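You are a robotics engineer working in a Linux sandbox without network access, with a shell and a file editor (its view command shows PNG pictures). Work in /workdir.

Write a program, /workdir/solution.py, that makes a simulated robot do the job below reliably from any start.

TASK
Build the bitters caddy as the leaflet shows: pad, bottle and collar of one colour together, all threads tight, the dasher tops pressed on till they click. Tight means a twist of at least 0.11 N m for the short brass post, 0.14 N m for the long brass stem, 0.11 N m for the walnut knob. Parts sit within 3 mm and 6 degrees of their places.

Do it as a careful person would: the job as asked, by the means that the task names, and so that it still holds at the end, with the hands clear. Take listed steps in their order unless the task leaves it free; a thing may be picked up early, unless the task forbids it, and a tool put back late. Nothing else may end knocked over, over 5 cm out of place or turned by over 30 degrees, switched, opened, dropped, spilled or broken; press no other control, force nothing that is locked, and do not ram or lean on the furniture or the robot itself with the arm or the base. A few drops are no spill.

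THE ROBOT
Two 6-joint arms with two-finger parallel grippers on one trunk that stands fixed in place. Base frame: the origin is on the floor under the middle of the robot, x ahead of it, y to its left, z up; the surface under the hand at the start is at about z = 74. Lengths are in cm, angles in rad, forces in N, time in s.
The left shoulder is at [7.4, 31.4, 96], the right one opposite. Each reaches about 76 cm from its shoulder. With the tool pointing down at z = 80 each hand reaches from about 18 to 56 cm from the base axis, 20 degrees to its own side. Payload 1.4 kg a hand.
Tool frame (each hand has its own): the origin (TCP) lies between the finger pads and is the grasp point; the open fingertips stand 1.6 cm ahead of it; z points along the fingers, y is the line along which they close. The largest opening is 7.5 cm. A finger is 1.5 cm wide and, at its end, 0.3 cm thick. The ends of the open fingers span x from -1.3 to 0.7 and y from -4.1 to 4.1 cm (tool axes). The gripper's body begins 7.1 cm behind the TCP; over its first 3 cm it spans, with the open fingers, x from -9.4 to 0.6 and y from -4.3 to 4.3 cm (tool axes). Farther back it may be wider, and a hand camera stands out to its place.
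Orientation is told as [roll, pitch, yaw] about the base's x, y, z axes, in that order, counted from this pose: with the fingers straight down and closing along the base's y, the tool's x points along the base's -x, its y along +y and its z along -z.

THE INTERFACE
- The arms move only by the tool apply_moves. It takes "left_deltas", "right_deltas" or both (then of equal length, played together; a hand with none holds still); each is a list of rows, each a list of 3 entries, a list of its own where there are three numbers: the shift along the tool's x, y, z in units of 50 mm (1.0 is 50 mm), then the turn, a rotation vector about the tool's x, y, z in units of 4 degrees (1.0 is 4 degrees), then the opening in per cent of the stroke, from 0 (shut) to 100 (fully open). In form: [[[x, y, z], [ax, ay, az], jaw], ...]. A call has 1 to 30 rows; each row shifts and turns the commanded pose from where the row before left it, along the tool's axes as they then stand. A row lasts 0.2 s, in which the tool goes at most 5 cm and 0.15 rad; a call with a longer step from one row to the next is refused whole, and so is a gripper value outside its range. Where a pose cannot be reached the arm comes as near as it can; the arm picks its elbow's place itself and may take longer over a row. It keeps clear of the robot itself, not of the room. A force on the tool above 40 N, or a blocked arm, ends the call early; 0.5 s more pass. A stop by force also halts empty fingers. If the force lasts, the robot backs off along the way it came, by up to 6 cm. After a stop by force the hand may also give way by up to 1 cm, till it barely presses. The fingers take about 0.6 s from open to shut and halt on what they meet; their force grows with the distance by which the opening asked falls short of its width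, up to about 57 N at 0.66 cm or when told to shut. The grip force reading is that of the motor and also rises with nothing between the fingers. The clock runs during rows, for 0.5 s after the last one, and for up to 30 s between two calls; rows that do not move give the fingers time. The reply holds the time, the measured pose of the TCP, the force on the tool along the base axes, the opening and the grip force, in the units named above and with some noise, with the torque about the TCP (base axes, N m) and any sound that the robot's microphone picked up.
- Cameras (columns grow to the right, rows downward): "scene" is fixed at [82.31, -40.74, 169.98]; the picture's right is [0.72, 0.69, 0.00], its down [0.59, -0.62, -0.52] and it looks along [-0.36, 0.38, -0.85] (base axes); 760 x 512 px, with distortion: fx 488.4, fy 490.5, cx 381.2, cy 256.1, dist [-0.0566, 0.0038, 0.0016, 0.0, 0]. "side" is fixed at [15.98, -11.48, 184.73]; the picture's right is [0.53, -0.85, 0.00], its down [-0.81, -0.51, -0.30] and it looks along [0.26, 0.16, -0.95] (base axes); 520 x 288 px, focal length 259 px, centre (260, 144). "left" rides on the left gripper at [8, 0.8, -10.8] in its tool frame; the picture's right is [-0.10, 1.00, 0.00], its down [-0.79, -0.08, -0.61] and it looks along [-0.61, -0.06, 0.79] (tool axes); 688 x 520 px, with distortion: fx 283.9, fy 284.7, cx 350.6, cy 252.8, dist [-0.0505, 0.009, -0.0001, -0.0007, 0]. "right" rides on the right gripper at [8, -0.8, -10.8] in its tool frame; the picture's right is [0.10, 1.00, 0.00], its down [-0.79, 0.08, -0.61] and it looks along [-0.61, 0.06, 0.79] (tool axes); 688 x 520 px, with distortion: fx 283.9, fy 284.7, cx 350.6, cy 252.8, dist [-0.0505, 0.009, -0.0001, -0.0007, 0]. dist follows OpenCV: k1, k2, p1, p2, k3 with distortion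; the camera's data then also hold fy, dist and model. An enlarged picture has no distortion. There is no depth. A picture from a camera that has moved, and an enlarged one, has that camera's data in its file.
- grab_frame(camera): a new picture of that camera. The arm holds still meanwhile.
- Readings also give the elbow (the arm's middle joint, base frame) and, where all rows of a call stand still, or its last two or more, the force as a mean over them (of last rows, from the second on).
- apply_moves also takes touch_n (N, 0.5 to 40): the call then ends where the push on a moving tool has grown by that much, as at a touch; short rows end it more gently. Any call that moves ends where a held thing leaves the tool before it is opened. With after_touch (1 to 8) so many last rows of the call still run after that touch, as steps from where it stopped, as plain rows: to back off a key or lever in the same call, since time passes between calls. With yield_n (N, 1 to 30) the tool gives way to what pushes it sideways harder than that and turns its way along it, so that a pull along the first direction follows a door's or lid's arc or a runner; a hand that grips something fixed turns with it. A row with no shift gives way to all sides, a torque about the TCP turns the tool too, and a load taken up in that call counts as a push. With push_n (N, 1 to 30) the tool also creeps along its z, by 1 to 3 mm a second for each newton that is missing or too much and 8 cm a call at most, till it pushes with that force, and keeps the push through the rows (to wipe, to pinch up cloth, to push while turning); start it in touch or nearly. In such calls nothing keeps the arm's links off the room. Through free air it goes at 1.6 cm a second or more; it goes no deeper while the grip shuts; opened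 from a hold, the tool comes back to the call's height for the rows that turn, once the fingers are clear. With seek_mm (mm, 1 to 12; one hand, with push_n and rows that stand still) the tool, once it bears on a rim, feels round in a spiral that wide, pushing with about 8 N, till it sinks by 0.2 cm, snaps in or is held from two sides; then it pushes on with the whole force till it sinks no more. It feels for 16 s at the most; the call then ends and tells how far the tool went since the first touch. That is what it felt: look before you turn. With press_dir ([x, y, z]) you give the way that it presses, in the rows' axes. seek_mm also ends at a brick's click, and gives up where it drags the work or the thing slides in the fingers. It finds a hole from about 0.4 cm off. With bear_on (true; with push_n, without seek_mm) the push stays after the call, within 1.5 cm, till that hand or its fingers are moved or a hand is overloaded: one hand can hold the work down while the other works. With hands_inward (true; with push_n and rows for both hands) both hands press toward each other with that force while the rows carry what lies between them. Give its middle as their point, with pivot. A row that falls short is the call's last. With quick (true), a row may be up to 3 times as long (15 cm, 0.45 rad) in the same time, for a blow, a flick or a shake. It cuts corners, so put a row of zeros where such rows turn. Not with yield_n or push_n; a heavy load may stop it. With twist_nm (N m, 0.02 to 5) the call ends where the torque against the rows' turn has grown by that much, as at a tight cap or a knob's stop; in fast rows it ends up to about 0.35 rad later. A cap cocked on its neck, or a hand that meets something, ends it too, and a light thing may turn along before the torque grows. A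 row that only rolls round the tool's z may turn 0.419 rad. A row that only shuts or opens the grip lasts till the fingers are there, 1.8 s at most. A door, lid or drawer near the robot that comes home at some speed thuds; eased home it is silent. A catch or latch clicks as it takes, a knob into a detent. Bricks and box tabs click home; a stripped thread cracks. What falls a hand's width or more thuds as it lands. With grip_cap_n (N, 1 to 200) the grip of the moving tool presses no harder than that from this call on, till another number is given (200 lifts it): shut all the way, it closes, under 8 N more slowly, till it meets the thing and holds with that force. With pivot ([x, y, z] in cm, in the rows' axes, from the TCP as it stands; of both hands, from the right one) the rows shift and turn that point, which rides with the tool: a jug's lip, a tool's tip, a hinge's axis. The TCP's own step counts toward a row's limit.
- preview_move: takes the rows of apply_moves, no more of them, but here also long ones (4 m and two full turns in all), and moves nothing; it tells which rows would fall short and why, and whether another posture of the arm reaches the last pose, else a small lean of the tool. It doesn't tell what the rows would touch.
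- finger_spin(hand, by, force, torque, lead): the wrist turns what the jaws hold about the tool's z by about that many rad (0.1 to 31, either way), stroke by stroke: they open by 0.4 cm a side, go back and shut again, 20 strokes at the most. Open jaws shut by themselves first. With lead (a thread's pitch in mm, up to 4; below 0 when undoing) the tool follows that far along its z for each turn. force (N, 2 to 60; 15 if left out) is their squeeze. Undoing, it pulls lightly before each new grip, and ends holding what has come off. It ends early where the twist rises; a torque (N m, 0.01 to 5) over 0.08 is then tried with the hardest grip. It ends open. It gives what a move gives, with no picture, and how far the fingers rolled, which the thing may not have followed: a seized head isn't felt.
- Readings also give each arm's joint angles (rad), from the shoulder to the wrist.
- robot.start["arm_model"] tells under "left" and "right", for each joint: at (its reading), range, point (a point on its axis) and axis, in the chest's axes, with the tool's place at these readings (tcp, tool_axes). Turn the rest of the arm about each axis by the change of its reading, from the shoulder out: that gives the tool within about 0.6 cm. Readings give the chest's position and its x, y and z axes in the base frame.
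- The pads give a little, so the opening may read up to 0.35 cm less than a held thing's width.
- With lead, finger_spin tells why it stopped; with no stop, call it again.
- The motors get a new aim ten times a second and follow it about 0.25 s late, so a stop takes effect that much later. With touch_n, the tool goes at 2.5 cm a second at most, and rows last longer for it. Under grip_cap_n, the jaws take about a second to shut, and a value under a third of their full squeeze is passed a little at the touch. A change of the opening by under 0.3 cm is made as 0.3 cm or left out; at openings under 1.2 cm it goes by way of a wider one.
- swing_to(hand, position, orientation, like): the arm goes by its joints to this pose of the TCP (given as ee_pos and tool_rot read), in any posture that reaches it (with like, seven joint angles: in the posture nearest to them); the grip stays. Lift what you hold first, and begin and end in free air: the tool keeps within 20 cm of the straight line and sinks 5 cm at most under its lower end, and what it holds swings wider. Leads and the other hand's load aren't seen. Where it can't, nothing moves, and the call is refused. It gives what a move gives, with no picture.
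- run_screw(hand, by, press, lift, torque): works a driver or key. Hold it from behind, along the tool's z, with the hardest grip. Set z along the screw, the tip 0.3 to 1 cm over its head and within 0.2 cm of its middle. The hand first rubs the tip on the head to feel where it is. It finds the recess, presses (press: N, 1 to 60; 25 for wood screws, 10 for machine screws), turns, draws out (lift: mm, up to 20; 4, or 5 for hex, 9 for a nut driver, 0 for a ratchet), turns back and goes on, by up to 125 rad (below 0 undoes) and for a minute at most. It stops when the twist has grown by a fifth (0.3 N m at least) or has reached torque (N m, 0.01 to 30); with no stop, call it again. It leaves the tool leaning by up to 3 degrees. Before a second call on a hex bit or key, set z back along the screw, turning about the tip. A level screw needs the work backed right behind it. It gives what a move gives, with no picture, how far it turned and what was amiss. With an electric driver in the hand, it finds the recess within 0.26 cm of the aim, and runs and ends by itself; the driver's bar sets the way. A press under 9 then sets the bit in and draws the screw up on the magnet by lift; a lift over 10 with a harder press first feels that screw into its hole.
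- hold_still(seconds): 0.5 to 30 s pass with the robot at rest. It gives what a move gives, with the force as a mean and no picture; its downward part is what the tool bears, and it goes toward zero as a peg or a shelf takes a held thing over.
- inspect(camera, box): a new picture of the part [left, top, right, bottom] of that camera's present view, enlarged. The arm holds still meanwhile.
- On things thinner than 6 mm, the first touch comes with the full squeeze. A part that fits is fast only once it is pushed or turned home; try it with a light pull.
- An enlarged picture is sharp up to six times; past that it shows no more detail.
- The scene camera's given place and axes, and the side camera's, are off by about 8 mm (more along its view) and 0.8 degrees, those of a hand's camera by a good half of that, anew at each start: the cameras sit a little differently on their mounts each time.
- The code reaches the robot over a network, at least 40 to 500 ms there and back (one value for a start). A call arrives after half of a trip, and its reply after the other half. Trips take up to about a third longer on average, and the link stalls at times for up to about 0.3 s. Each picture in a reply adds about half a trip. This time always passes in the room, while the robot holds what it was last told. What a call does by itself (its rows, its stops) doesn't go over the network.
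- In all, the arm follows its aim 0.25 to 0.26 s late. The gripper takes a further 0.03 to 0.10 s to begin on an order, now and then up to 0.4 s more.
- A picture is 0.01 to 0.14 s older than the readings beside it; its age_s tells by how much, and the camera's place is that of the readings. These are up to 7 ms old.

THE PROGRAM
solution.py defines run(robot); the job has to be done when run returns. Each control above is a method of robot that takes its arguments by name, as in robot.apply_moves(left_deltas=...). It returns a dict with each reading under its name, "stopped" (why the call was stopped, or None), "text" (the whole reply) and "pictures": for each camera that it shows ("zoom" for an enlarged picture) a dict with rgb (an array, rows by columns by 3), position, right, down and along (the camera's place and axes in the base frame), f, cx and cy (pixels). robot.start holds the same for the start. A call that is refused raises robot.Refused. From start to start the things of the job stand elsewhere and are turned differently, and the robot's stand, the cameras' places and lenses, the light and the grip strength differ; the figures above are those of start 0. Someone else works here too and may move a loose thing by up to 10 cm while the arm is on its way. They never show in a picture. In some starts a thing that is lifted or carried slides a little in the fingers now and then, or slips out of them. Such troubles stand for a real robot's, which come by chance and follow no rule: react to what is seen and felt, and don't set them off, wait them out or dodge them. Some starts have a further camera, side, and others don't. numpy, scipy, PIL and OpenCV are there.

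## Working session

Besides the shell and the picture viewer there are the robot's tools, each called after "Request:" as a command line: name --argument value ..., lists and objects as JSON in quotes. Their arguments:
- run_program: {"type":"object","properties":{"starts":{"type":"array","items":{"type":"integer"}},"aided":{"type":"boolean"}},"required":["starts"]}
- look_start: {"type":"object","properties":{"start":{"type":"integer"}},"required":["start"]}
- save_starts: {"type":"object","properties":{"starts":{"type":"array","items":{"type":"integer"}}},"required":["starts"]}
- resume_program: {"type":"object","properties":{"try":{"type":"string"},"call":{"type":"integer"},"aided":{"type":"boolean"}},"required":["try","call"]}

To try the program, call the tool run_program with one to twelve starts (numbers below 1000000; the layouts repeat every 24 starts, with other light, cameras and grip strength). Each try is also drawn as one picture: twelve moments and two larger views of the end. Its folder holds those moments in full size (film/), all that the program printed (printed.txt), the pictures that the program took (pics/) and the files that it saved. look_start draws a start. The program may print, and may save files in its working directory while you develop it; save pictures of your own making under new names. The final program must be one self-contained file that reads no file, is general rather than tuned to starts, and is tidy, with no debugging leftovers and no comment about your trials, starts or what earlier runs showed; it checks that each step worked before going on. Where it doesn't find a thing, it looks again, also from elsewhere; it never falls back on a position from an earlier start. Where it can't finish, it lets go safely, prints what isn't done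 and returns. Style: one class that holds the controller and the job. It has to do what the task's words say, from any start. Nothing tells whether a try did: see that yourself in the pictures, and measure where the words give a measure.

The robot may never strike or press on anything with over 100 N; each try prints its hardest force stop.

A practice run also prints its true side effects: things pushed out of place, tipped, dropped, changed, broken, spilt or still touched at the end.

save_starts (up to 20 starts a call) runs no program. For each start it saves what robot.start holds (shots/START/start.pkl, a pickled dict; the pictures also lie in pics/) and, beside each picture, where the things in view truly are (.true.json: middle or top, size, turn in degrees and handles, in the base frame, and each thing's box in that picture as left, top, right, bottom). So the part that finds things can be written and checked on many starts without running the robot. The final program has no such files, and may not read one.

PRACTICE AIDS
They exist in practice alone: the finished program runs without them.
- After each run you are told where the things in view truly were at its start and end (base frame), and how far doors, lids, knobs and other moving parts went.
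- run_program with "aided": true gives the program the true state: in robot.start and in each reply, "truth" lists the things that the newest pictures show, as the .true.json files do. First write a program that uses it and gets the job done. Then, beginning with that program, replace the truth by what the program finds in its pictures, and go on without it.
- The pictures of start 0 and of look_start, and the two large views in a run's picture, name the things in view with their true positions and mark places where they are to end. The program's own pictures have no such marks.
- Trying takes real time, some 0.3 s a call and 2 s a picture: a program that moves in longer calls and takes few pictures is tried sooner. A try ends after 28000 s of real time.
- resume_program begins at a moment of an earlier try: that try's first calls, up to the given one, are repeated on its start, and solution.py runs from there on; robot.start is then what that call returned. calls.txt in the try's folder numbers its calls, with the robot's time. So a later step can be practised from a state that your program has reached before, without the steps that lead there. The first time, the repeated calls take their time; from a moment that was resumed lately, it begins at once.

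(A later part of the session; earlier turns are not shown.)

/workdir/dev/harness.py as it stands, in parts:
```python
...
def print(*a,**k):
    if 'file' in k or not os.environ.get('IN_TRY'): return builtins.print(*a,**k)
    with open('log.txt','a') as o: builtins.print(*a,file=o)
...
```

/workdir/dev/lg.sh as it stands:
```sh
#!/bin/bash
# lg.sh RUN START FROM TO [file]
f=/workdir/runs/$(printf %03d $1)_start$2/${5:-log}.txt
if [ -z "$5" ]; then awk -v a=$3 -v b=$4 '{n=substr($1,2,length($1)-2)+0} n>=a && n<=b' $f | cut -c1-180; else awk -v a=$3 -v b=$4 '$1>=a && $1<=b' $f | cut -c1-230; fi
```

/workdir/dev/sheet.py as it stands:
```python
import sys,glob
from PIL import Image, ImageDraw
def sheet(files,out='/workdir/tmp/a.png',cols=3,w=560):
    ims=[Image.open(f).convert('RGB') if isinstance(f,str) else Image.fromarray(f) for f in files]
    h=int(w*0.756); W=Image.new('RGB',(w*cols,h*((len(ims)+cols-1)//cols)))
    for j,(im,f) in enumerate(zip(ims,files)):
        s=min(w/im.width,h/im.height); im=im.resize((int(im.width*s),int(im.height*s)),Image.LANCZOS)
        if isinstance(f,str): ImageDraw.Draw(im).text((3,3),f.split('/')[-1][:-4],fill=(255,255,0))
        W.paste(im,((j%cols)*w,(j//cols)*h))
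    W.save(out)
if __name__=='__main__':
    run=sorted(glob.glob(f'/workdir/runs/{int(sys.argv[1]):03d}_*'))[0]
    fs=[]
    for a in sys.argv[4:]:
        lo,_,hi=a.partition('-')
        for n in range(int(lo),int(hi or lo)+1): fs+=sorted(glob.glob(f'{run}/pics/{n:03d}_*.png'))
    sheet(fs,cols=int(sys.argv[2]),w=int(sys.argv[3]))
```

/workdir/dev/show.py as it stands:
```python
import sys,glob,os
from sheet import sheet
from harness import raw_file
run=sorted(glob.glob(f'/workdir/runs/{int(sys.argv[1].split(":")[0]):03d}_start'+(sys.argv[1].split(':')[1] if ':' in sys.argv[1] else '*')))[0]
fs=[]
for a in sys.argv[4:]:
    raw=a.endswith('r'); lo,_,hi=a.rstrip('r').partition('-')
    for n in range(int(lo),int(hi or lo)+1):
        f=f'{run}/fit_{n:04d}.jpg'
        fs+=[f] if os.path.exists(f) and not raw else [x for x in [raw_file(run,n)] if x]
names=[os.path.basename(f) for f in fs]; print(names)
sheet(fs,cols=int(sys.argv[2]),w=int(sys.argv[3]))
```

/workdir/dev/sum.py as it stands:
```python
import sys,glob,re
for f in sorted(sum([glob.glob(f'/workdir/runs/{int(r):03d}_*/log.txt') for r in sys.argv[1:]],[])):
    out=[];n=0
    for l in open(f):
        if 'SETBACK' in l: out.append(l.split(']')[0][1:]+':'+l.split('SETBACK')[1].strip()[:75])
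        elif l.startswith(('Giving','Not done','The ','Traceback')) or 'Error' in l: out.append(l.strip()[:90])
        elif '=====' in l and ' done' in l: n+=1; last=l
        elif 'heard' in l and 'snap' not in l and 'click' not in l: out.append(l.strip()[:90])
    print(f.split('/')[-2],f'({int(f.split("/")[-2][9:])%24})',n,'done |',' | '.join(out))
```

Request:
run_program --starts '[97,99,102,103,113,114,96,100]'

```text
start 97: the program ran to its end; ended at 2479 s after 1000 calls; force stops 0; side effects: none; picture: runs/030_start97/film.png
truly, at the start (base frame, cm): marble caddy base middle [45.0, 6.4, 75.4], turned -133.0 degrees; walnut gallery plate middle [58.3, -26.1, 75.4], turned -90.0 degrees; orange bitters bottle middle [61.3, 37.9, 79.9], turned -92.0 degrees; orange neck collar middle [52.9, 44.3, 75.0], turned -92.0 degrees; red bitters bottle middle [61.6, 50.3, 79.9], turned -92.0 degrees; red neck collar middle [50.2, 31.2, 75.0], turned -80.0 degrees; green bitters bottle middle [61.1, 31.7, 79.9], turned -92.0 degrees; green neck collar middle [53.1, 50.5, 75.0], turned -92.0 degrees; blue bitters bottle middle [61.4, 44.1, 79.9], turned -92.0 degrees; blue neck collar middle [52.8, 38.1, 75.0], turned -92.0 degrees; short brass post middle [51.0, -39.1, 75.4], turned -102.0 degrees; long brass stem middle [62.3, -38.1, 78.4], turned -90.0 degrees; walnut knob middle [46.3, -38.6, 75.8], turned -90.0 degrees; steel dasher top middle [45.4, 44.5, 76.0], turned -92.0 degrees; steel dasher top middle [45.2, 35.2, 76.0], turned -92.0 degrees; steel dasher top middle [45.3, -29.4, 76.0], turned 112.0 degrees
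truly, at the end (base frame, cm): marble caddy base middle [32.2, 0.5, 75.4], turned -133.0 degrees; walnut gallery plate middle [32.2, 0.5, 80.5], turned -45.0 degrees; orange bitters bottle middle [32.0, 6.2, 80.6], turned -134.0 degrees; orange neck collar middle [32.0, 6.2, 84.0], turned -24.0 degrees; red bitters bottle middle [26.3, 0.3, 80.6], turned -178.0 degrees; red neck collar middle [26.3, 0.4, 83.9], turned -135.0 degrees; green bitters bottle middle [32.3, -5.3, 80.6], turned -132.0 degrees; green neck collar middle [32.3, -5.3, 83.9], turned -163.0 degrees; blue bitters bottle middle [38.0, 0.7, 80.6], turned -150.0 degrees; blue neck collar middle [37.9, 0.7, 83.9], turned -179.0 degrees; short brass post middle [32.2, 0.5, 79.1], turned 57.0 degrees; long brass stem middle [32.2, 0.5, 85.3], turned -50.0 degrees; walnut knob middle [32.2, 0.5, 89.7], turned 47.0 degrees; steel dasher top middle [26.3, 0.3, 86.3], turned -136.0 degrees; steel dasher top middle [32.3, -5.3, 86.3], turned 120.0 degrees; steel dasher top middle [32.0, 6.2, 86.3], turned 113.0 degrees
The caddy is built.

start 99: the program ran to its end; ended at 2795 s after 1107 calls; force stops 0; side effects: none; picture: runs/030_start99/film.png
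truly, at the start (base frame, cm): marble caddy base middle [52.1, 3.4, 75.4], turned 119.0 degrees; walnut gallery plate middle [58.6, -30.4, 75.4], turned -90.0 degrees; orange bitters bottle middle [61.3, 33.3, 79.9], turned -90.0 degrees; orange neck collar middle [52.8, 39.5, 75.0], turned -90.0 degrees; red bitters bottle middle [61.3, 45.7, 79.9], turned -90.0 degrees; red neck collar middle [55.8, 25.8, 75.0], turned -118.0 degrees; green bitters bottle middle [61.3, 27.1, 79.9], turned -90.0 degrees; green neck collar middle [52.8, 45.7, 75.0], turned -90.0 degrees; blue bitters bottle middle [61.3, 39.5, 79.9], turned -90.0 degrees; blue neck collar middle [50.7, 32.3, 75.0], turned -165.0 degrees; short brass post middle [52.8, -42.3, 75.4], turned 56.0 degrees; long brass stem middle [62.6, -42.4, 78.4], turned -90.0 degrees; walnut knob middle [46.6, -42.9, 75.8], turned -90.0 degrees; steel dasher top middle [46.3, 44.8, 76.0], turned -50.0 degrees; steel dasher top middle [45.3, 30.2, 76.0], turned -90.0 degrees; steel dasher top middle [45.8, -24.2, 76.0], turned -116.0 degrees
truly, at the end (base frame, cm): marble caddy base middle [30.8, 0.4, 75.4], turned 136.0 degrees; walnut gallery plate middle [30.7, 0.4, 80.5], turned -45.0 degrees; orange bitters bottle middle [36.5, 0.6, 80.6], turned -134.0 degrees; orange neck collar middle [36.4, 0.6, 83.9], turned 2.0 degrees; red bitters bottle middle [30.6, 6.3, 80.6], turned -146.0 degrees; red neck collar middle [30.7, 6.3, 83.9], turned -128.0 degrees; green bitters bottle middle [24.9, 0.4, 80.6], turned -148.0 degrees; green neck collar middle [24.9, 0.4, 83.9], turned -162.0 degrees; blue bitters bottle middle [30.8, -5.4, 80.6], turned -164.0 degrees; blue neck collar middle [30.9, -5.3, 83.9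], turned 167.0 degrees; short brass post middle [30.8, 0.4, 79.1], turned 69.0 degrees; long brass stem middle [30.8, 0.4, 85.3], turned -40.0 degrees; walnut knob middle [30.8, 0.4, 89.7], turned 53.0 degrees; steel dasher top middle [36.5, 0.6, 86.3], turned -25.0 degrees; steel dasher top middle [30.6, 6.3, 86.3], turned -153.0 degrees; steel dasher top middle [30.8, -5.4, 86.3], turned -52.0 degrees
The caddy is built.

start 102: the program ran to its end; ended at 2399 s after 995 calls; force stops 0; side effects: none; picture: runs/030_start102/film.png
truly, at the start (base frame, cm): marble caddy base middle [50.7, 13.5, 75.4], turned -80.0 degrees; walnut gallery plate middle [58.3, -26.1, 75.4], turned -90.0 degrees; orange bitters bottle middle [61.3, 38.3, 79.9], turned -90.0 degrees; orange neck collar middle [51.1, 44.2, 75.0], turned -91.0 degrees; red bitters bottle middle [61.3, 50.7, 79.9], turned -90.0 degrees; red neck collar middle [48.0, 31.4, 75.0], turned 52.0 degrees; green bitters bottle middle [61.3, 32.1, 79.9], turned -90.0 degrees; green neck collar middle [52.8, 50.7, 75.0], turned -90.0 degrees; blue bitters bottle middle [57.9, 45.0, 79.9], turned -79.0 degrees; blue neck collar middle [46.3, 39.6, 75.0], turned 174.0 degrees; short brass post middle [53.9, -38.0, 75.4], turned 62.0 degrees; long brass stem middle [62.3, -38.1, 78.4], turned -90.0 degrees; walnut knob middle [46.3, -38.6, 75.8], turned -90.0 degrees; steel dasher top middle [45.3, 44.5, 76.0], turned -90.0 degrees; steel dasher top middle [46.9, 49.1, 76.0], turned 155.0 degrees; steel dasher top middle [35.5, -21.6, 75.5], turned 117.0 degrees
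truly, at the end (base frame, cm): marble caddy base middle [32.3, 0.1, 75.4], turned -45.0 degrees; walnut gallery plate middle [32.3, 0.2, 80.5], turned -47.0 degrees; orange bitters bottle middle [26.5, 0.2, 80.6], turned -152.0 degrees; orange neck collar middle [26.6, 0.2, 83.9], turned -137.0 degrees; red bitters bottle middle [32.3, -5.6, 80.6], turned -168.0 degrees; red neck collar middle [32.3, -5.6, 84.0], turned -39.0 degrees; green bitters bottle middle [38.1, 0.2, 80.6], turned -134.0 degrees; green neck collar middle [38.0, 0.2, 83.9], turned -148.0 degrees; blue bitters bottle middle [32.3, 6.0, 80.6], turned -137.0 degrees; blue neck collar middle [32.2, 6.0, 84.0], turned 146.0 degrees; short brass post middle [32.3, 0.1, 79.1], turned 71.0 degrees; long brass stem middle [32.3, 0.1, 85.3], turned -64.0 degrees; walnut knob middle [32.3, 0.1, 89.7], turned 68.0 degrees; steel dasher top middle [32.3, -5.6, 86.3], turned 122.0 degrees; steel dasher top middle [26.5, 0.2, 86.3], turned 110.0 degrees; steel dasher top middle [38.1, 0.2, 86.3], turned 161.0 degrees
The caddy is built.

start 103: the program ran to its end; ended at 2404 s after 996 calls; force stops 0; side effects: none; picture: runs/030_start103/film.png
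truly, at the start (base frame, cm): marble caddy base middle [42.6, 7.0, 75.4], turned 53.0 degrees; walnut gallery plate middle [58.3, -26.1, 75.4], turned -90.0 degrees; orange bitters bottle middle [61.3, 38.3, 79.9], turned -90.0 degrees; orange neck collar middle [52.8, 44.5, 75.0], turned -90.0 degrees; red bitters bottle middle [61.3, 50.7, 79.9], turned -90.0 degrees; red neck collar middle [48.7, 30.6, 75.0], turned 44.0 degrees; green bitters bottle middle [61.3, 32.1, 79.9], turned -90.0 degrees; green neck collar middle [49.9, 50.2, 75.0], turned -165.0 degrees; blue bitters bottle middle [59.4, 44.8, 79.9], turned 22.0 degrees; blue neck collar middle [55.9, 35.0, 75.0], turned 106.0 degrees; short brass post middle [52.5, -37.9, 75.4], turned -179.0 degrees; long brass stem middle [62.3, -38.1, 78.4], turned -90.0 degrees; walnut knob middle [46.3, -38.6, 75.8], turned -90.0 degrees; steel dasher top middle [43.0, 49.2, 76.0], turned 67.0 degrees; steel dasher top middle [45.3, 35.2, 76.0], turned -90.0 degrees; steel dasher top middle [45.8, -21.6, 76.0], turned -90.0 degrees
truly, at the end (base frame, cm): marble caddy base middle [32.5, 0.4, 75.4], turned 47.0 degrees; walnut gallery plate middle [32.5, 0.3, 80.5], turned -44.0 degrees; orange bitters bottle middle [32.7, -5.3, 80.6], turned -144.0 degrees; orange neck collar middle [32.7, -5.3, 83.9], turned -141.0 degrees; red bitters bottle middle [38.3, 0.6, 80.6], turned -142.0 degrees; red neck collar middle [38.2, 0.5, 84.0], turned -14.0 degrees; green bitters bottle middle [32.3, 6.2, 80.6], turned -135.0 degrees; green neck collar middle [32.2, 6.3, 84.0], turned -133.0 degrees; blue bitters bottle middle [26.7, 0.2, 80.6], turned -49.0 degrees; blue neck collar middle [26.7, 0.3, 83.9],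 turned 3.0 degrees; short brass post middle [32.5, 0.4, 79.1], turned 56.0 degrees; long brass stem middle [32.5, 0.4, 85.3], turned -56.0 degrees; walnut knob middle [32.5, 0.4, 89.7], turned 67.0 degrees; steel dasher top middle [38.3, 0.5, 86.3], turned -51.0 degrees; steel dasher top middle [32.7, -5.3, 86.3], turned -176.0 degrees; steel dasher top middle [32.3, 6.2, 86.3], turned 2.0 degrees
The caddy is built.

start 113: the program ran to its end; ended at 2568 s after 1002 calls; force stops 0; side effects: none; picture: runs/030_start113/film.png
truly, at the start (base frame, cm): marble caddy base middle [45.9, 16.6, 75.4], turned -168.0 degrees; walnut gallery plate middle [58.1, -14.8, 75.4], turned -91.0 degrees; orange bitters bottle middle [61.4, 48.1, 79.9], turned -89.0 degrees; orange neck collar middle [50.3, 55.2, 75.0], turned -34.0 degrees; red bitters bottle middle [61.3, 60.5, 79.9], turned -89.0 degrees; red neck collar middle [53.0, 41.9, 75.0], turned -89.0 degrees; green bitters bottle middle [61.5, 41.9, 79.9], turned -89.0 degrees; green neck collar middle [52.8, 60.4, 75.0], turned -89.0 degrees; blue bitters bottle middle [61.4, 54.3, 79.9], turned -89.0 degrees; blue neck collar middle [52.9, 48.1, 75.0], turned -89.0 degrees; short brass post middle [58.0, -27.6, 75.4], turned 119.0 degrees; long brass stem middle [61.9, -26.8, 78.4], turned -91.0 degrees; walnut knob middle [45.9, -27.1, 75.8], turned -91.0 degrees; steel dasher top middle [45.4, 54.2, 76.0], turned -89.0 degrees; steel dasher top middle [45.5, 44.9, 76.0], turned -89.0 degrees; steel dasher top middle [43.4, -10.3, 76.0], turned 63.0 degrees
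truly, at the end (base frame, cm): marble caddy base middle [31.8, 1.2, 75.4], turned -139.0 degrees; walnut gallery plate middle [31.8, 1.2, 80.5], turned -50.0 degrees; orange bitters bottle middle [32.1, 7.0, 80.6], turned -132.0 degrees; orange neck collar middle [32.1, 7.0, 83.9], turned -107.0 degrees; red bitters bottle middle [26.0, 1.6, 80.6], turned 147.0 degrees; red neck collar middle [26.0, 1.7, 83.9], turned -156.0 degrees; green bitters bottle middle [31.4, -4.6, 80.6], turned -141.0 degrees; green neck collar middle [31.5, -4.6, 83.9], turned -180.0 degrees; blue bitters bottle middle [37.5, 0.8, 80.6], turned -167.0 degrees; blue neck collar middle [37.5, 0.8, 83.9], turned -142.0 degrees; short brass post middle [31.8, 1.2, 79.1], turned 85.0 degrees; long brass stem middle [31.8, 1.2, 85.3], turned -60.0 degrees; walnut knob middle [31.8, 1.2, 89.7], turned 55.0 degrees; steel dasher top middle [32.1, 7.0, 86.3], turned -148.0 degrees; steel dasher top middle [31.4, -4.6, 86.3], turned -121.0 degrees; steel dasher top middle [26.0, 1.6, 86.3], turned 117.0 degrees
The caddy is built.

start 114: the program ran to its end; ended at 2688 s after 1011 calls; force stops 0; side effects: none; picture: runs/030_start114/film.png
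truly, at the start (base frame, cm): marble caddy base middle [47.1, 1.9, 75.4], turned 141.0 degrees; walnut gallery plate middle [58.3, -26.1, 75.4], turned -90.0 degrees; orange bitters bottle middle [61.3, 38.3, 79.9], turned -90.0 degrees; orange neck collar middle [52.8, 44.5, 75.0], turned -90.0 degrees; red bitters bottle middle [61.3, 50.7, 79.9], turned -90.0 degrees; red neck collar middle [50.7, 30.7, 75.0], turned -71.0 degrees; green bitters bottle middle [61.3, 32.1, 79.9], turned -90.0 degrees; green neck collar middle [52.8, 50.7, 75.0], turned -90.0 degrees; blue bitters bottle middle [58.5, 45.1, 79.9], turned 99.0 degrees; blue neck collar middle [55.9, 37.1, 75.0], turned -112.0 degrees; short brass post middle [52.6, -38.5, 75.4], turned -125.0 degrees; long brass stem middle [62.3, -38.1, 78.4], turned -90.0 degrees; walnut knob middle [46.3, -38.6, 75.8], turned -90.0 degrees; steel dasher top middle [45.3, 44.5, 76.0], turned -90.0 degrees; steel dasher top middle [45.3, 35.2, 76.0], turned -90.0 degrees; steel dasher top middle [35.7, -19.9, 75.5], turned -86.0 degrees
truly, at the end (base frame, cm): marble caddy base middle [32.6, 0.0, 75.4], turned 137.0 degrees; walnut gallery plate middle [32.5, 0.0, 80.5], turned -46.0 degrees; orange bitters bottle middle [38.3, 0.1, 80.6], turned -134.0 degrees; orange neck collar middle [38.3, 0.2, 83.9], turned -123.0 degrees; red bitters bottle middle [32.4, 5.8, 80.6], turned -150.0 degrees; red neck collar middle [32.4, 5.8, 83.9], turned -63.0 degrees; green bitters bottle middle [26.7, -0.1, 80.6], turned -144.0 degrees; green neck collar middle [26.7, -0.1, 84.0], turned -162.0 degrees; blue bitters bottle middle [32.7, -5.8, 80.6], turned 27.0 degrees; blue neck collar middle [32.6, -5.8, 83.9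], turned 175.0 degrees; short brass post middle [32.6, 0.0, 79.1], turned 88.0 degrees; long brass stem middle [32.6, 0.0, 85.3], turned -56.0 degrees; walnut knob middle [32.6, 0.0, 89.7], turned 1.0 degrees; steel dasher top middle [38.3, 0.1, 86.3], turned 162.0 degrees; steel dasher top middle [32.4, 5.8, 86.3], turned -150.0 degrees; steel dasher top middle [26.7, -0.1, 86.3], turned -55.0 degrees
The caddy is built.

start 96: the program ran to its end; ended at 2518 s after 1026 calls; force stops 0; side effects: none; picture: runs/030_start96/film.png
truly, at the start (base frame, cm): marble caddy base middle [43.2, 9.0, 75.4], turned 157.0 degrees; walnut gallery plate middle [58.6, -26.1, 75.4], turned -87.0 degrees; orange bitters bottle middle [61.3, 38.3, 79.9], turned -90.0 degrees; orange neck collar middle [46.7, 47.4, 75.0], turned -41.0 degrees; red bitters bottle middle [61.3, 50.7, 79.9], turned -90.0 degrees; red neck collar middle [56.3, 30.8, 75.0], turned 93.0 degrees; green bitters bottle middle [61.3, 32.1, 79.9], turned -90.0 degrees; green neck collar middle [52.8, 50.7, 75.0], turned -90.0 degrees; blue bitters bottle middle [61.3, 44.5, 79.9], turned -90.0 degrees; blue neck collar middle [50.6, 36.5, 75.0], turned 147.0 degrees; short brass post middle [57.7, -38.2, 77.6], turned -87.0 degrees; long brass stem middle [63.2, -37.9, 78.4], turned -87.0 degrees; walnut knob middle [47.2, -39.2, 75.8], turned -87.0 degrees; steel dasher top middle [27.2, 38.8, 75.5], turned 37.0 degrees; steel dasher top middle [45.3, 35.2, 76.0], turned -90.0 degrees; steel dasher top middle [35.4, -24.6, 75.5], turned 101.0 degrees
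truly, at the end (base frame, cm): marble caddy base middle [33.1, 1.1, 75.4], turned 136.0 degrees; walnut gallery plate middle [33.0, 1.1, 80.5], turned -46.0 degrees; orange bitters bottle middle [38.8, 1.1, 80.6], turned -149.0 degrees; orange neck collar middle [38.8, 1.2, 83.9], turned -119.0 degrees; red bitters bottle middle [32.9, 6.9, 80.6], turned -147.0 degrees; red neck collar middle [32.9, 6.9, 83.9], turned 172.0 degrees; green bitters bottle middle [27.2, 1.0, 80.6], turned -150.0 degrees; green neck collar middle [27.2, 1.0, 84.0], turned -86.0 degrees; blue bitters bottle middle [33.1, -4.7, 80.6], turned -144.0 degrees; blue neck collar middle [33.1, -4.6, 84.0], turned 1.0 degrees; short brass post middle [33.1, 1.1, 79.1], turned -10.0 degrees; long brass stem middle [33.1, 1.1, 85.3], turned -56.0 degrees; walnut knob middle [33.1, 1.1, 89.7], turned 82.0 degrees; steel dasher top middle [32.9, 6.9, 86.3], turned -39.0 degrees; steel dasher top middle [38.8, 1.1, 86.3], turned -151.0 degrees; steel dasher top middle [33.1, -4.7, 86.3], turned 147.0 degrees
The caddy is built.

start 100: the program ran to its end; ended at 2528 s after 962 calls; force stops 0; side effects: none; picture: runs/030_start100/film.png
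truly, at the start (base frame, cm): marble caddy base middle [51.1, 9.6, 75.4], turned -35.0 degrees; walnut gallery plate middle [59.2, -22.7, 75.4], turned -87.0 degrees; orange bitters bottle middle [61.3, 43.3, 79.9], turned -90.0 degrees; orange neck collar middle [52.8, 49.5, 75.0], turned -90.0 degrees; red bitters bottle middle [61.3, 55.7, 79.9], turned -90.0 degrees; red neck collar middle [52.8, 37.1, 75.0], turned -90.0 degrees; green bitters bottle middle [61.3, 37.1, 79.9], turned -90.0 degrees; green neck collar middle [52.8, 55.7, 75.0], turned -90.0 degrees; blue bitters bottle middle [61.3, 49.5, 79.9], turned -90.0 degrees; blue neck collar middle [54.3, 42.0, 75.0], turned 1.0 degrees; short brass post middle [58.4, -34.7, 77.6], turned -87.0 degrees; long brass stem middle [63.9, -34.4, 78.4], turned -87.0 degrees; walnut knob middle [48.0, -35.9, 75.8], turned -87.0 degrees; steel dasher top middle [45.3, 49.5, 76.0], turned -90.0 degrees; steel dasher top middle [45.3, 40.2, 76.0], turned -90.0 degrees; steel dasher top middle [34.4, -26.9, 75.5], turned 122.0 degrees
truly, at the end (base frame, cm): marble caddy base middle [32.9, 1.1, 75.4], turned -43.0 degrees; walnut gallery plate middle [32.8, 1.0, 80.5], turned -44.0 degrees; orange bitters bottle middle [27.0, 0.8, 80.6], turned -163.0 degrees; orange neck collar middle [27.0, 0.9, 83.9], turned -133.0 degrees; red bitters bottle middle [33.0, -4.7, 80.6], turned -161.0 degrees; red neck collar middle [33.0, -4.7, 83.9], turned -85.0 degrees; green bitters bottle middle [38.6, 1.3, 80.6], turned -130.0 degrees; green neck collar middle [38.6, 1.3, 83.9], turned -148.0 degrees; blue bitters bottle middle [32.6, 6.8, 80.6], turned -146.0 degrees; blue neck collar middle [32.6, 6.8, 83.9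], turned -38.0 degrees; short brass post middle [32.9, 1.1, 79.1], turned -21.0 degrees; long brass stem middle [32.9, 1.1, 85.3], turned -47.0 degrees; walnut knob middle [47.9, -35.8, 75.8], turned -87.0 degrees; steel dasher top middle [45.3, 49.5, 76.0], turned -90.0 degrees; steel dasher top middle [38.6, 1.3, 86.3], turned -90.0 degrees; steel dasher top middle [32.6, 6.8, 86.3], turned 110.0 degrees
Giving up: too many setbacks
Not done: dasher, dasher, knob
```

```bash
cd /workdir; python3 dev/sum.py 30
```

```text
030_start100 (4) 13 done | 275:the green bottle doesn't go on | 802:the dasher isn't in its place | 822:the dasher top doesn't click | 843:the dasher top doesn't click | 877:the dasher top doesn't click | 905:the dasher top doesn't click | 933:the dasher top doesn't click | 957:the dasher top doesn't click | Giving up: too many setbacks | Not done: dasher, dasher, knob
030_start102 (6) 16 done | The caddy is built.
030_start103 (7) 16 done | The caddy is built.
030_start113 (17) 16 done | 637:the orange collar isn't where it was | The caddy is built.
030_start114 (18) 16 done | 726:the dasher doesn't go on | The caddy is built.
030_start96 (0) 16 done | 494:the blue collar isn't where it was | 970:stopped in row 4 (right hand): the held thing left the tool; the commanded  | 992:stopped in row 4 (right hand): the held thing left the tool; the commanded  | The caddy is built.
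030_start97 (1) 16 done | The caddy is built.
030_start99 (3) 16 done | 470:the caddy has moved | 626:the fingers missed the red collar | 643:the fingers missed the red collar | 660:the fingers missed the red collar | 685:the fingers missed the red collar | The caddy is built.
```

```bash
cd /workdir; dev/lg.sh 30 100 765 845; dev/lg.sh 30 100 785 822 trace
```

```text
[774]     held 0.97 [ 0.05  0.08 -0.   -0.07  4.54 -0.01] grasp [  -0.     0.1    1.8  -22.8 -174.5    1.1]
[774]     caddy True 0.51 [-0.24 -0.06  0.14  0.15  0.67  0.43]
[774]     saw red bottle True 1.16 [-0.03 -0.01 -0.    0.04 -0.01  0.  ]
[778]     held 1.03 [-0.    0.   -0.   -0.05  0.01  0.  ] grasp [  -0.     0.1    1.8  -22.8 -174.5    1.2]
[778]     caddy True 0.53 [ 0.12 -0.07 -0.01 -0.02 -0.02 -0.2 ]
[778]     saw red bottle True 1.13 [ 0.03  0.03  0.   -0.01  0.04 -0.  ]
[781]     held 1.01 [-0.   -0.    0.    0.01  0.02 -0.  ] grasp [  -0.     0.1    1.8  -22.8 -174.4    1.2]
[781]     caddy True 0.53 [-0.07  0.02  0.01  0.02  0.09  0.11]
[781]     saw red bottle True 1.23 [-0.02 -0.02 -0.   -0.03 -0.01  0.  ]
[783] PROBE near dasher right heading -11 fk [ 0.1  0.2 15.4]
[785] PROBE wiggle0 dasher right heading -11 fk [-1.5 -0.8  3.6]
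[787] PROBE down dasher right heading -11 fk [-0.4  0.2  0.1]
[790] heard: snap
[790]   press 27  snap [-1.0, 0.4, 19.6]
[795]     caddy True 0.46 [ 0.1  -0.11  0.09 -0.03 -0.24 -0.84]
[795]     saw dasher True 0.91 [ 0.16  0.08 -0.19  0.1   0.24  0.04]
[795]   confirm [-0.01  0.14 -0.33 -0.01  0.55 89.72]
[798]     caddy True 0.44 [ 0.12  0.33 -0.07  0.26 -0.08  0.75]
[798]     saw dasher True 1.05 [-0.05 -0.02  0.01  0.07  0.01  0.22]
[798]   confirm [-0.03  0.1  -0.32  0.07  0.56 89.94]
[800]     caddy True 0.42 [ 0.1  -0.19  0.13  0.58 -0.3  -0.21]
[800]     saw dasher True 0.97 [-0.12  0.1  -0.02 -0.78 -0.1   0.12]
[800]   confirm [-0.19  0.09 -0.34 -0.8   0.47 90.05]
[802]     caddy True 0.45 [-0.23  0.02  0.03 -0.62  0.27  0.74]
[802]     saw dasher True 1.13 [ 0.23 -0.19  0.04  0.7  -0.71  0.21]
[802]   confirm [ 0.1   0.1  -0.3  -0.06 -0.35 90.26]
[802] SETBACK the dasher isn't in its place
[802] ===== before regain t=2154 cpu=84
[802] install dasher
[803]   hold [32.8 -4.9 86.7] tilt 0 q [0.71 0.55 1.56 0.97 1.59 0.62]
[806]     saw dasher True 0.97 [-0.28 -0.09 -0.04 -0.25  0.11 -1.17]
[806]   hold [32.5 -5.  86.7] tilt 0 q [0.76 0.58 1.52 0.99 1.59 0.17]
[809]     saw dasher True 0.97 [ 0.04  0.17 -0.18  0.42  0.37 -0.62]
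[809]   hold [32.5 -4.8 86.5] tilt 0 q [0.76 0.58 1.51 0.99 1.58 0.18]
[812]     saw dasher True 0.85 [ 0.01 -0.05  0.07  0.28  0.35  1.81]
[821]   press 43  [1.0, 2.5, 33.8]
[822] SETBACK the dasher top doesn't click
[822] ===== before regain t=2202 cpu=87
[825] install dasher
[826]   hold [32.5 -4.9 86.5] tilt 1 q [0.73 0.58 1.52 0.99 1.58 0.39]
[830]     saw dasher True 1.03 [-0.01  0.06  0.    0.52 -0.01 -0.41]
[830]   hold [32.5 -4.9 86.5] tilt 1 q [0.73 0.57 1.53 0.98 1.57 0.39]
[833]     saw dasher True 1.02 [-0.13 -0.08  0.3  -0.4  -0.44  3.4 ]
[842]   press 43  [0.7, 1.0, 32.0]
[843] SETBACK the dasher top doesn't click
[843] ===== before regain t=2249 cpu=89
785 apply r 14 t 2116.3 [32.75, -3.94, 87.23] [-0.007, -0.115, 0.597] w 2.35 56.8 F [3.7, 4.5, -1.2] [-0.06, -0.04, -0.02]
786 apply r 4 t 2118.1 [32.71, -3.87, 86.98] [-0.004, -0.124, 0.6] w 2.35 57.2 F [5.8, 6.4, 0.7] [0.0, 0.03, 0.01]
787 apply r 10 t 2121.0 [32.75, -3.78, 86.89] [-0.009, -0.117, 0.595] w 2.35 57.6 F [1.5, 0.6, 0.3] [0.01, -0.02, -0.05]
788 apply r 8 t 2123.5 [32.7, -3.74, 86.74] [-0.009, -0.117, 0.595] w 2.35 57.0 F [2.28, 1.62, 7.35] [-0.02, 0.06, 0.0]
789 apply r 8 t 2126.1 [32.68, -3.77, 86.59] [-0.009, -0.114, 0.595] w 2.35 57.4 F [1.49, 1.52, 13.95] [-0.01, 0.08, 0.02]
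790 apply r 8 t 2128.6 [32.7, -3.79, 86.4] [-0.007, -0.114, 0.595] w 2.35 57.4 F [-1.07, -0.23, 19.61] [-0.01, -0.01, -0.02] heard: snap
791 apply r 6 t 2130.7 [32.72, -3.68, 86.8] [-0.007, -0.119, 0.597] w 2.35 56.7 F [2.3, 2.9, -2.1] [0.02, -0.03, -0.01]
792 apply r 8 t 2133.2 [32.76, -3.76, 86.73] [-0.007, -0.117, 0.594] w 2.35 57.3 F [0.1, 0.1, -0.2] [0.01, 0.0, -0.01]
793 apply r 2 t 2134.7 [32.76, -3.76, 86.73] [-0.007, -0.117, 0.594] w 3.55 0.0 F [-0.24, -0.35, -0.04] [0.0, 0.03, 0.0]
794 apply r 7 t 2137.0 [32.75, -3.97, 90.87] [-0.007, -0.11, 0.592] w 3.55 0.1 F [0.2, 0.5, -2.7] [0.04, -0.06, 0.04]
796 swing r 0 t 2139.7 [32.71, -3.93, 90.83] [-0.009, -0.11, 0.593] w 3.55 0.1 F [1.9, 1.1, 1.1] [-0.04, 0.03, -0.02]
797 apply r 5 t 2141.7 [30.25, -4.89, 99.02] [-0.017, -0.356, 0.785] w 3.55 0.1 F [3.3, 3.4, 2.6] [-0.03, 0.04, -0.1]
799 apply r 12 t 2146.5 [32.33, -6.35, 99.24] [-0.062, -0.316, 1.702] w 3.55 0.0 F [-1.8, 1.5, -0.2] [-0.09, -0.04, -0.11]
801 apply r 23 t 2153.8 [30.3, -2.55, 99.22] [0.037, -0.333, -0.129] w 3.55 0.0 F [-1.9, -4.7, -2.7] [0.05, 0.01, 0.06]
803 apply r 2 t 2156.6 [30.34, -2.54, 99.21] [0.035, -0.337, -0.133] w 4.15 0.0 F [-1.36, -3.66, -1.78] [0.04, 0.01, 0.04]
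804 apply r 6 t 2159.5 [33.27, -3.64, 91.71] [0.026, -0.069, 0.084] w 4.15 0.2 F [-2.7, -1.0, 0.8] [-0.09, 0.02, -0.03]
805 apply r 14 t 2163.3 [32.98, -3.84, 91.43] [0.019, -0.056, 0.086] w 4.15 0.1 F [-3.8, -3.2, -1.4] [0.06, -0.06, -0.01]
807 apply r 8 t 2167.4 [32.79, -3.67, 91.53] [-0.011, -0.054, 0.588] w 4.15 0.0 F [-4.7, -4.5, -1.3] [0.05, -0.01, -0.06]
808 apply r 14 t 2171.1 [32.88, -3.69, 91.36] [-0.01, -0.056, 0.595] w 4.15 0.0 F [-0.2, 0.1, 0.0] [-0.01, -0.02, 0.03]
810 apply r 2 t 2173.9 [33.11, -3.45, 91.34] [0.004, -0.063, 0.579] w 4.15 0.0 F [-6.8, -6.2, -2.2] [-0.01, -0.02, 0.06]
811 apply r 14 t 2177.6 [32.8, -3.58, 91.2] [0.004, -0.054, 0.579] w 4.15 0.1 F [-0.5, -0.1, -0.1] [-0.01, 0.02, 0.0]
813 apply r 3 t 2179.9 [32.76, -3.78, 89.55] [0.002, -0.051, 0.606] w 4.15 0.1 F [1.8, 2.4, 1.5] [-0.03, -0.01, -0.07]
814 apply r 7 t 2182.2 [32.94, -3.6, 86.85] [0.003, -0.06, 0.608] w 4.15 0.1 F [0.5, 0.4, 1.7] [-0.02, 0.01, -0.06]
815 apply r 14 t 2185.9 [32.86, -3.55, 86.66] [0.007, -0.052, 0.609] w 4.15 0.2 F [2.4, 1.7, 0.7] [0.02, -0.01, 0.0]
816 apply r 2 t 2187.4 [32.81, -3.64, 86.67] [0.005, -0.049, 0.609] w 2.37 56.9 F [-0.23, 0.12, -0.07] [0.04, 0.01, 0.01]
817 apply r 8 t 2190.0 [32.82, -3.66, 86.49] [0.002, -0.047, 0.611] w 2.35 56.6 F [-1.64, -1.67, 7.59] [0.07, 0.14, -0.02]
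818 apply r 8 t 2192.5 [32.85, -3.68, 86.37] [0.002, -0.045, 0.611] w 2.35 57.3 F [-1.44, -1.35, 14.85] [0.11, 0.13, -0.07]
819 apply r 8 t 2195.0 [32.79, -3.64, 86.28] [0.0, -0.04, 0.611] w 2.35 57.4 F [-1.15, -0.89, 20.93] [0.08, 0.06, -0.05]
820 apply r 8 t 2197.5 [32.66, -3.85, 86.0] [-0.002, -0.028, 0.611] w 2.35 57.2 F [-0.94, -0.34, 27.14] [-0.01, 0.08, 0.01]
821 apply r 8 t 2200.0 [32.55, -3.93, 85.57] [-0.003, -0.017, 0.611] w 2.35 56.8 F [1.04, 2.56, 33.39] [-0.06, 0.18, 0.01]
822 apply r 6 t 2202.2 [32.85, -3.73, 86.6] [0.0, -0.042, 0.609] w 2.35 57.3 F [0.0, 0.7, 0.2] [-0.03, 0.03, -0.02]
```

```bash
cd /workdir/dev; python3 show.py 30:100 4 480 790-815
```

```text
['fit_0795.jpg', 'fit_0798.jpg', 'fit_0800.jpg', 'fit_0802.jpg', 'fit_0806.jpg', 'fit_0809.jpg', 'fit_0812.jpg']
```

View /workdir/tmp/a.png

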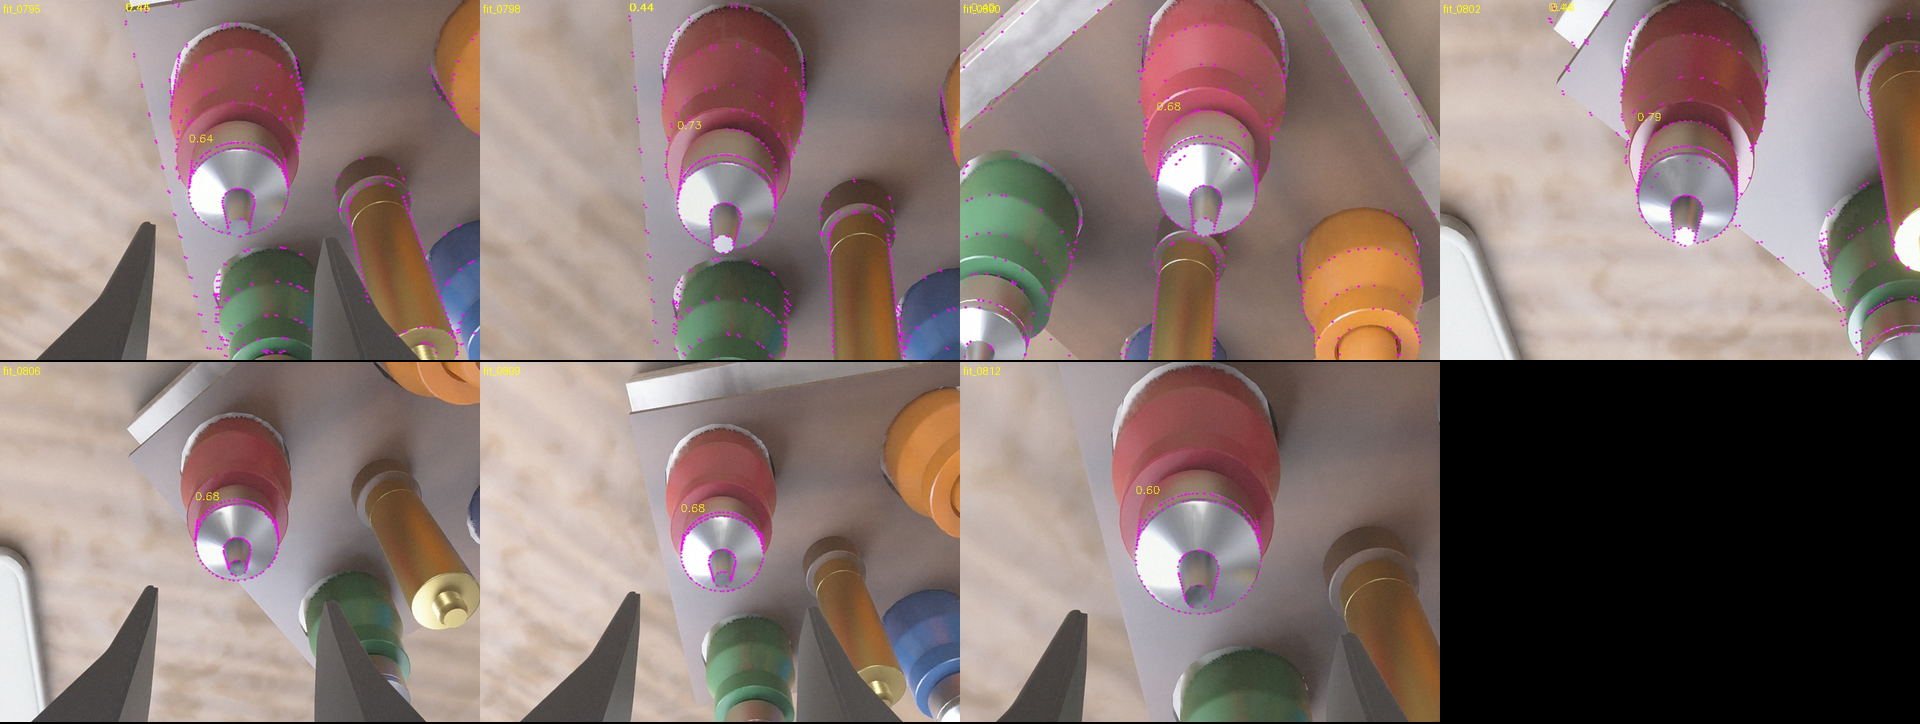

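```bash
cd /workdir; cat > dev/stats.py <<'E'
import sys,glob,re,numpy as np,collections
np.set_printoptions(precision=2,suppress=True,linewidth=200)
C=collections.defaultdict(list);P=collections.defaultdict(list);W=collections.defaultdict(list);S=collections.defaultdict(list);H=collections.defaultdict(list)
num=lambda t:[float(x) for x in t.split('[')[1].split(']')[0].split()]
for f in sorted(sum([glob.glob(f'/workdir/runs/{int(r):03d}_*/log.txt') for r in sys.argv[1:]],[])):
    kind=None;w=None
    for l in open(f):
        t=l.split(']',1)[-1]
        if t.startswith(' install'): kind=l.split()[-1]
        if ' confirm [' in t: C[kind].append(num(t)[:5])
        if ' caddy ' in t and ('True' in t or 'False' in t): S[kind].append(float(t.split()[2]))
        if t.strip().startswith('held'): H[kind].append([float(t.split()[1]),*num(t)])
        if 'PROBE' in t:
            k=t.split()[1]
            if k.startswith('wiggle'): w=k[6:]
            else: P[kind,k].append(num(t))
            if k=='down': W[kind].append(w)
for k,v in C.items(): v=np.array(v); print('confirm',k,len(v),'mean',v.mean(0),'sd',v.std(0),'max',abs(v).max(0),'zmax',v[:,2].max())
for k,v in P.items(): v=np.array(v); print(k,len(v),'med',np.median(v,0),'sd',v.std(0),'min',v.min(0),'max',v.max(0))
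for k,v in W.items(): print('wiggles',k,dict(collections.Counter(v)))
for k,v in S.items(): print('caddy share',k,np.percentile(v,[0,2,10,50]))
for k,v in H.items(): v=np.array(v); print('held',k,np.percentile(v[:,0],[0,5,50]),'max',abs(v[:,1:]).max(0))
E
python3 dev/stats.py 30; cat runs/030*/settle.txt | python3 -c "
import sys,numpy as np,collections
D=collections.defaultdict(list)
for l in sys.stdin:
    tol=l.split('(')[1].split(')')[0]; m=eval('['+l.split('[')[1]); D[tol].append((len(m),m[-1],max(m)))
for k,v in D.items(): v=np.array(v); print(k,len(v),'rounds',v[:,0].mean().round(2),v[:,0].max(),'final',np.percentile(v[:,1],[50,95,100]),'worst',np.percentile(v[:,2],[50,95,99,100]))"
```

```text
confirm post 8 mean [ 0.01  0.   -0.05 -0.19 -0.13] sd [0.02 0.02 0.04 0.23 0.32] max [0.04 0.04 0.11 0.46 0.49] zmax 0.02
confirm bottle 32 mean [-0.01 -0.01 -0.02 -0.29  0.33] sd [0.13 0.09 0.05 1.22 0.6 ] max [0.27 0.23 0.12 4.45 1.71] zmax 0.12
confirm plate 8 mean [ 0.01  0.    0.03 -0.12 -0.01] sd [0.04 0.08 0.03 0.13 0.17] max [0.08 0.13 0.08 0.34 0.36] zmax 0.08
confirm stem 8 mean [-0.   -0.   -0.07  0.03  0.2 ] sd [0.05 0.08 0.05 0.56 0.7 ] max [0.11 0.17 0.13 0.85 1.29] zmax 0.02
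confirm collar 35 mean [ 0.05  0.01 -0.06  0.2   0.14] sd [0.07 0.07 0.12 0.93 0.81] max [0.26 0.14 0.41 1.73 1.44] zmax 0.14
confirm dasher 36 mean [ 0.01  0.02 -0.14  0.08  0.09] sd [0.08 0.08 0.13 0.44 0.41] max [0.19 0.19 0.34 1.15 0.81] zmax 0.09
confirm knob 7 mean [-0.04 -0.03  0.12 -0.83 -0.52] sd [0.07 0.04 0.09 1.52 1.28] max [0.18 0.1  0.22 2.89 2.57] zmax 0.22
('post', 'near') 8 med [-0.2  0.  11. ] sd [0.45 0.14 0.52] min [-0.7 -0.2 10.8] max [ 0.7  0.3 12.3]
('post', 'down') 8 med [1.2 0.2 2.2] sd [0.29 0.94 0.35] min [ 0.7 -0.4  1.8] max [1.7 2.6 2.8]
('post', 'turned') 8 med [ 1.4  -1.3   1.95] sd [0.36 0.73 0.4 ] min [ 0.7 -2.   1.4] max [1.9 0.1 2.6]
('post', 'pulled') 8 med [ 1.6 -1.2  2.9] sd [0.51 0.67 0.6 ] min [ 0.9 -2.1  1.8] max [ 2.6 -0.1  3.9]
('bottle', 'near') 33 med [ 0.1  0.1 11.3] sd [0.53 0.33 0.3 ] min [-1.2 -0.6 10.6] max [ 0.7  0.8 12. ]
('bottle', 'down') 33 med [-0.3 -0.1 -0.2] sd [1.43 1.   1.25] min [-2.7 -1.7 -0.9] max [5.8 4.3 6.8]
('plate', 'near') 8 med [ 0.   -0.1  29.75] sd [0.23 0.24 0.6 ] min [-0.2 -0.5 28.4] max [ 0.4  0.3 30.3]
('plate', 'down') 8 med [-1.    0.15  0.4 ] sd [0.23 0.58 0.41] min [-1.5 -1.1 -0.3] max [-0.6  1.   1. ]
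('stem', 'near') 8 med [ 0.    0.05 10.9 ] sd [0.25 0.44 0.39] min [-0.3 -0.7 10.5] max [ 0.5  0.8 11.7]
('stem', 'down') 8 med [2.1  0.7  2.95] sd [0.39 1.09 0.27] min [ 1.6 -1.1  2.6] max [2.6 3.1 3.4]
('stem', 'turned') 8 med [ 2.05 -0.55  3.15] sd [0.38 0.58 0.22] min [ 1.3 -1.1  2.7] max [2.6 0.5 3.3]
('stem', 'pulled') 8 med [ 2.5  -2.05  4.25] sd [0.48 0.28 0.29] min [ 1.4 -2.4  3.8] max [ 3.2 -1.5  4.7]
('collar', 'near') 32 med [ 0.    0.   29.55] sd [0.45 0.29 0.53] min [-0.9 -0.5 28.9] max [ 1.   0.6 30.7]
('collar', 'down') 32 med [-0.5  -0.25 -0.4 ] sd [0.43 0.54 0.52] min [-1.3 -1.1 -1.5] max [0.5 1.1 1. ]
('dasher', 'near') 32 med [ 0.   0.  15.3] sd [0.42 0.31 0.47] min [-1.1 -0.5 14.5] max [ 0.7  0.6 16.2]
('dasher', 'down') 32 med [-0.1  -0.25  0.1 ] sd [0.73 1.54 2.03] min [-1.2 -7.8 -1. ] max [ 1.9  1.3 11.5]
('knob', 'near') 7 med [-0.1  0.  11.7] sd [0.59 0.27 0.36] min [-0.9 -0.2 11.1] max [ 1.   0.6 12.3]
('knob', 'down') 7 med [ 0.5 -0.8  7.6] sd [0.62 0.99 0.59] min [-0.6 -2.4  6.6] max [1.  1.1 8.4]
('knob', 'turned') 7 med [ 0.4 -1.3  7.1] sd [0.58 0.7  0.68] min [-0.7 -2.2  5.9] max [1.  0.2 8. ]
('knob', 'pulled') 7 med [-0.2 -1.6  8.4] sd [0.85 1.02 0.6 ] min [-1.  -2.6  7.4] max [1.4 0.6 9.2]
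wiggles post {'0': 7, '1.6': 1}
wiggles bottle {'0': 32, '3.2': 1}
wiggles plate {'0': 8}
wiggles stem {'0': 8}
wiggles collar {'0': 32}
wiggles dasher {'0': 31, '3.2': 1}
wiggles knob {'0': 7}
caddy share None [0.08 0.11 0.22 0.92]
caddy share post [0.84 0.85 0.87 0.94]
caddy share bottle [0.48 0.49 0.56 0.65]
caddy share plate [0.45 0.47 0.5  0.58]
caddy share stem [0.34 0.35 0.37 0.5 ]
caddy share collar [0.4  0.42 0.44 0.54]
caddy share dasher [0.38 0.39 0.43 0.5 ]
caddy share knob [0.36 0.39 0.41 0.47]
held post [0.66 0.72 0.9 ] max [0.18 0.1  0.41 0.25 1.43 0.63]
held bottle [0.89 0.98 1.12] max [0.3  0.14 0.29 0.44 2.95 0.27]
held plate [0.82 0.86 0.95] max [0.08 0.06 0.07 0.11 0.09 0.14]
held stem [0.83 0.87 0.97] max [0.13 0.09 0.12 0.27 1.   0.2 ]
held collar [0.57 0.76 0.99] max [0.27 0.19 0.22 0.25 3.76 0.08]
held dasher [0.48 0.84 1.04] max [0.48 0.11 0.85 0.54 8.22 0.06]
held knob [0.82 0.83 0.9 ] max [0.15 0.05 0.09 0.26 2.25 0.06]
 522 rounds 1.13 4.0 final [0.11   0.2195 0.28  ] worst [0.115  0.4595 0.7374 1.05  ]
0.4, 180 rounds 1.03 3.0 final [0.15   0.3105 0.38  ] worst [0.155  0.3405 0.4384 0.76  ]
0.15, 296 rounds 1.69 8.0 final [0.1  0.16 0.48] worst [0.12   0.365  0.5005 0.64  ]
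0.07, 128 rounds 2.58 7.0 final [0.055 0.09  0.11 ] worst [0.11   0.23   0.2773 0.29  ]
0.1, 8 rounds 1.62 2.0 final [0.06   0.0865 0.09  ] worst [0.1    0.136  0.1472 0.15  ]
```

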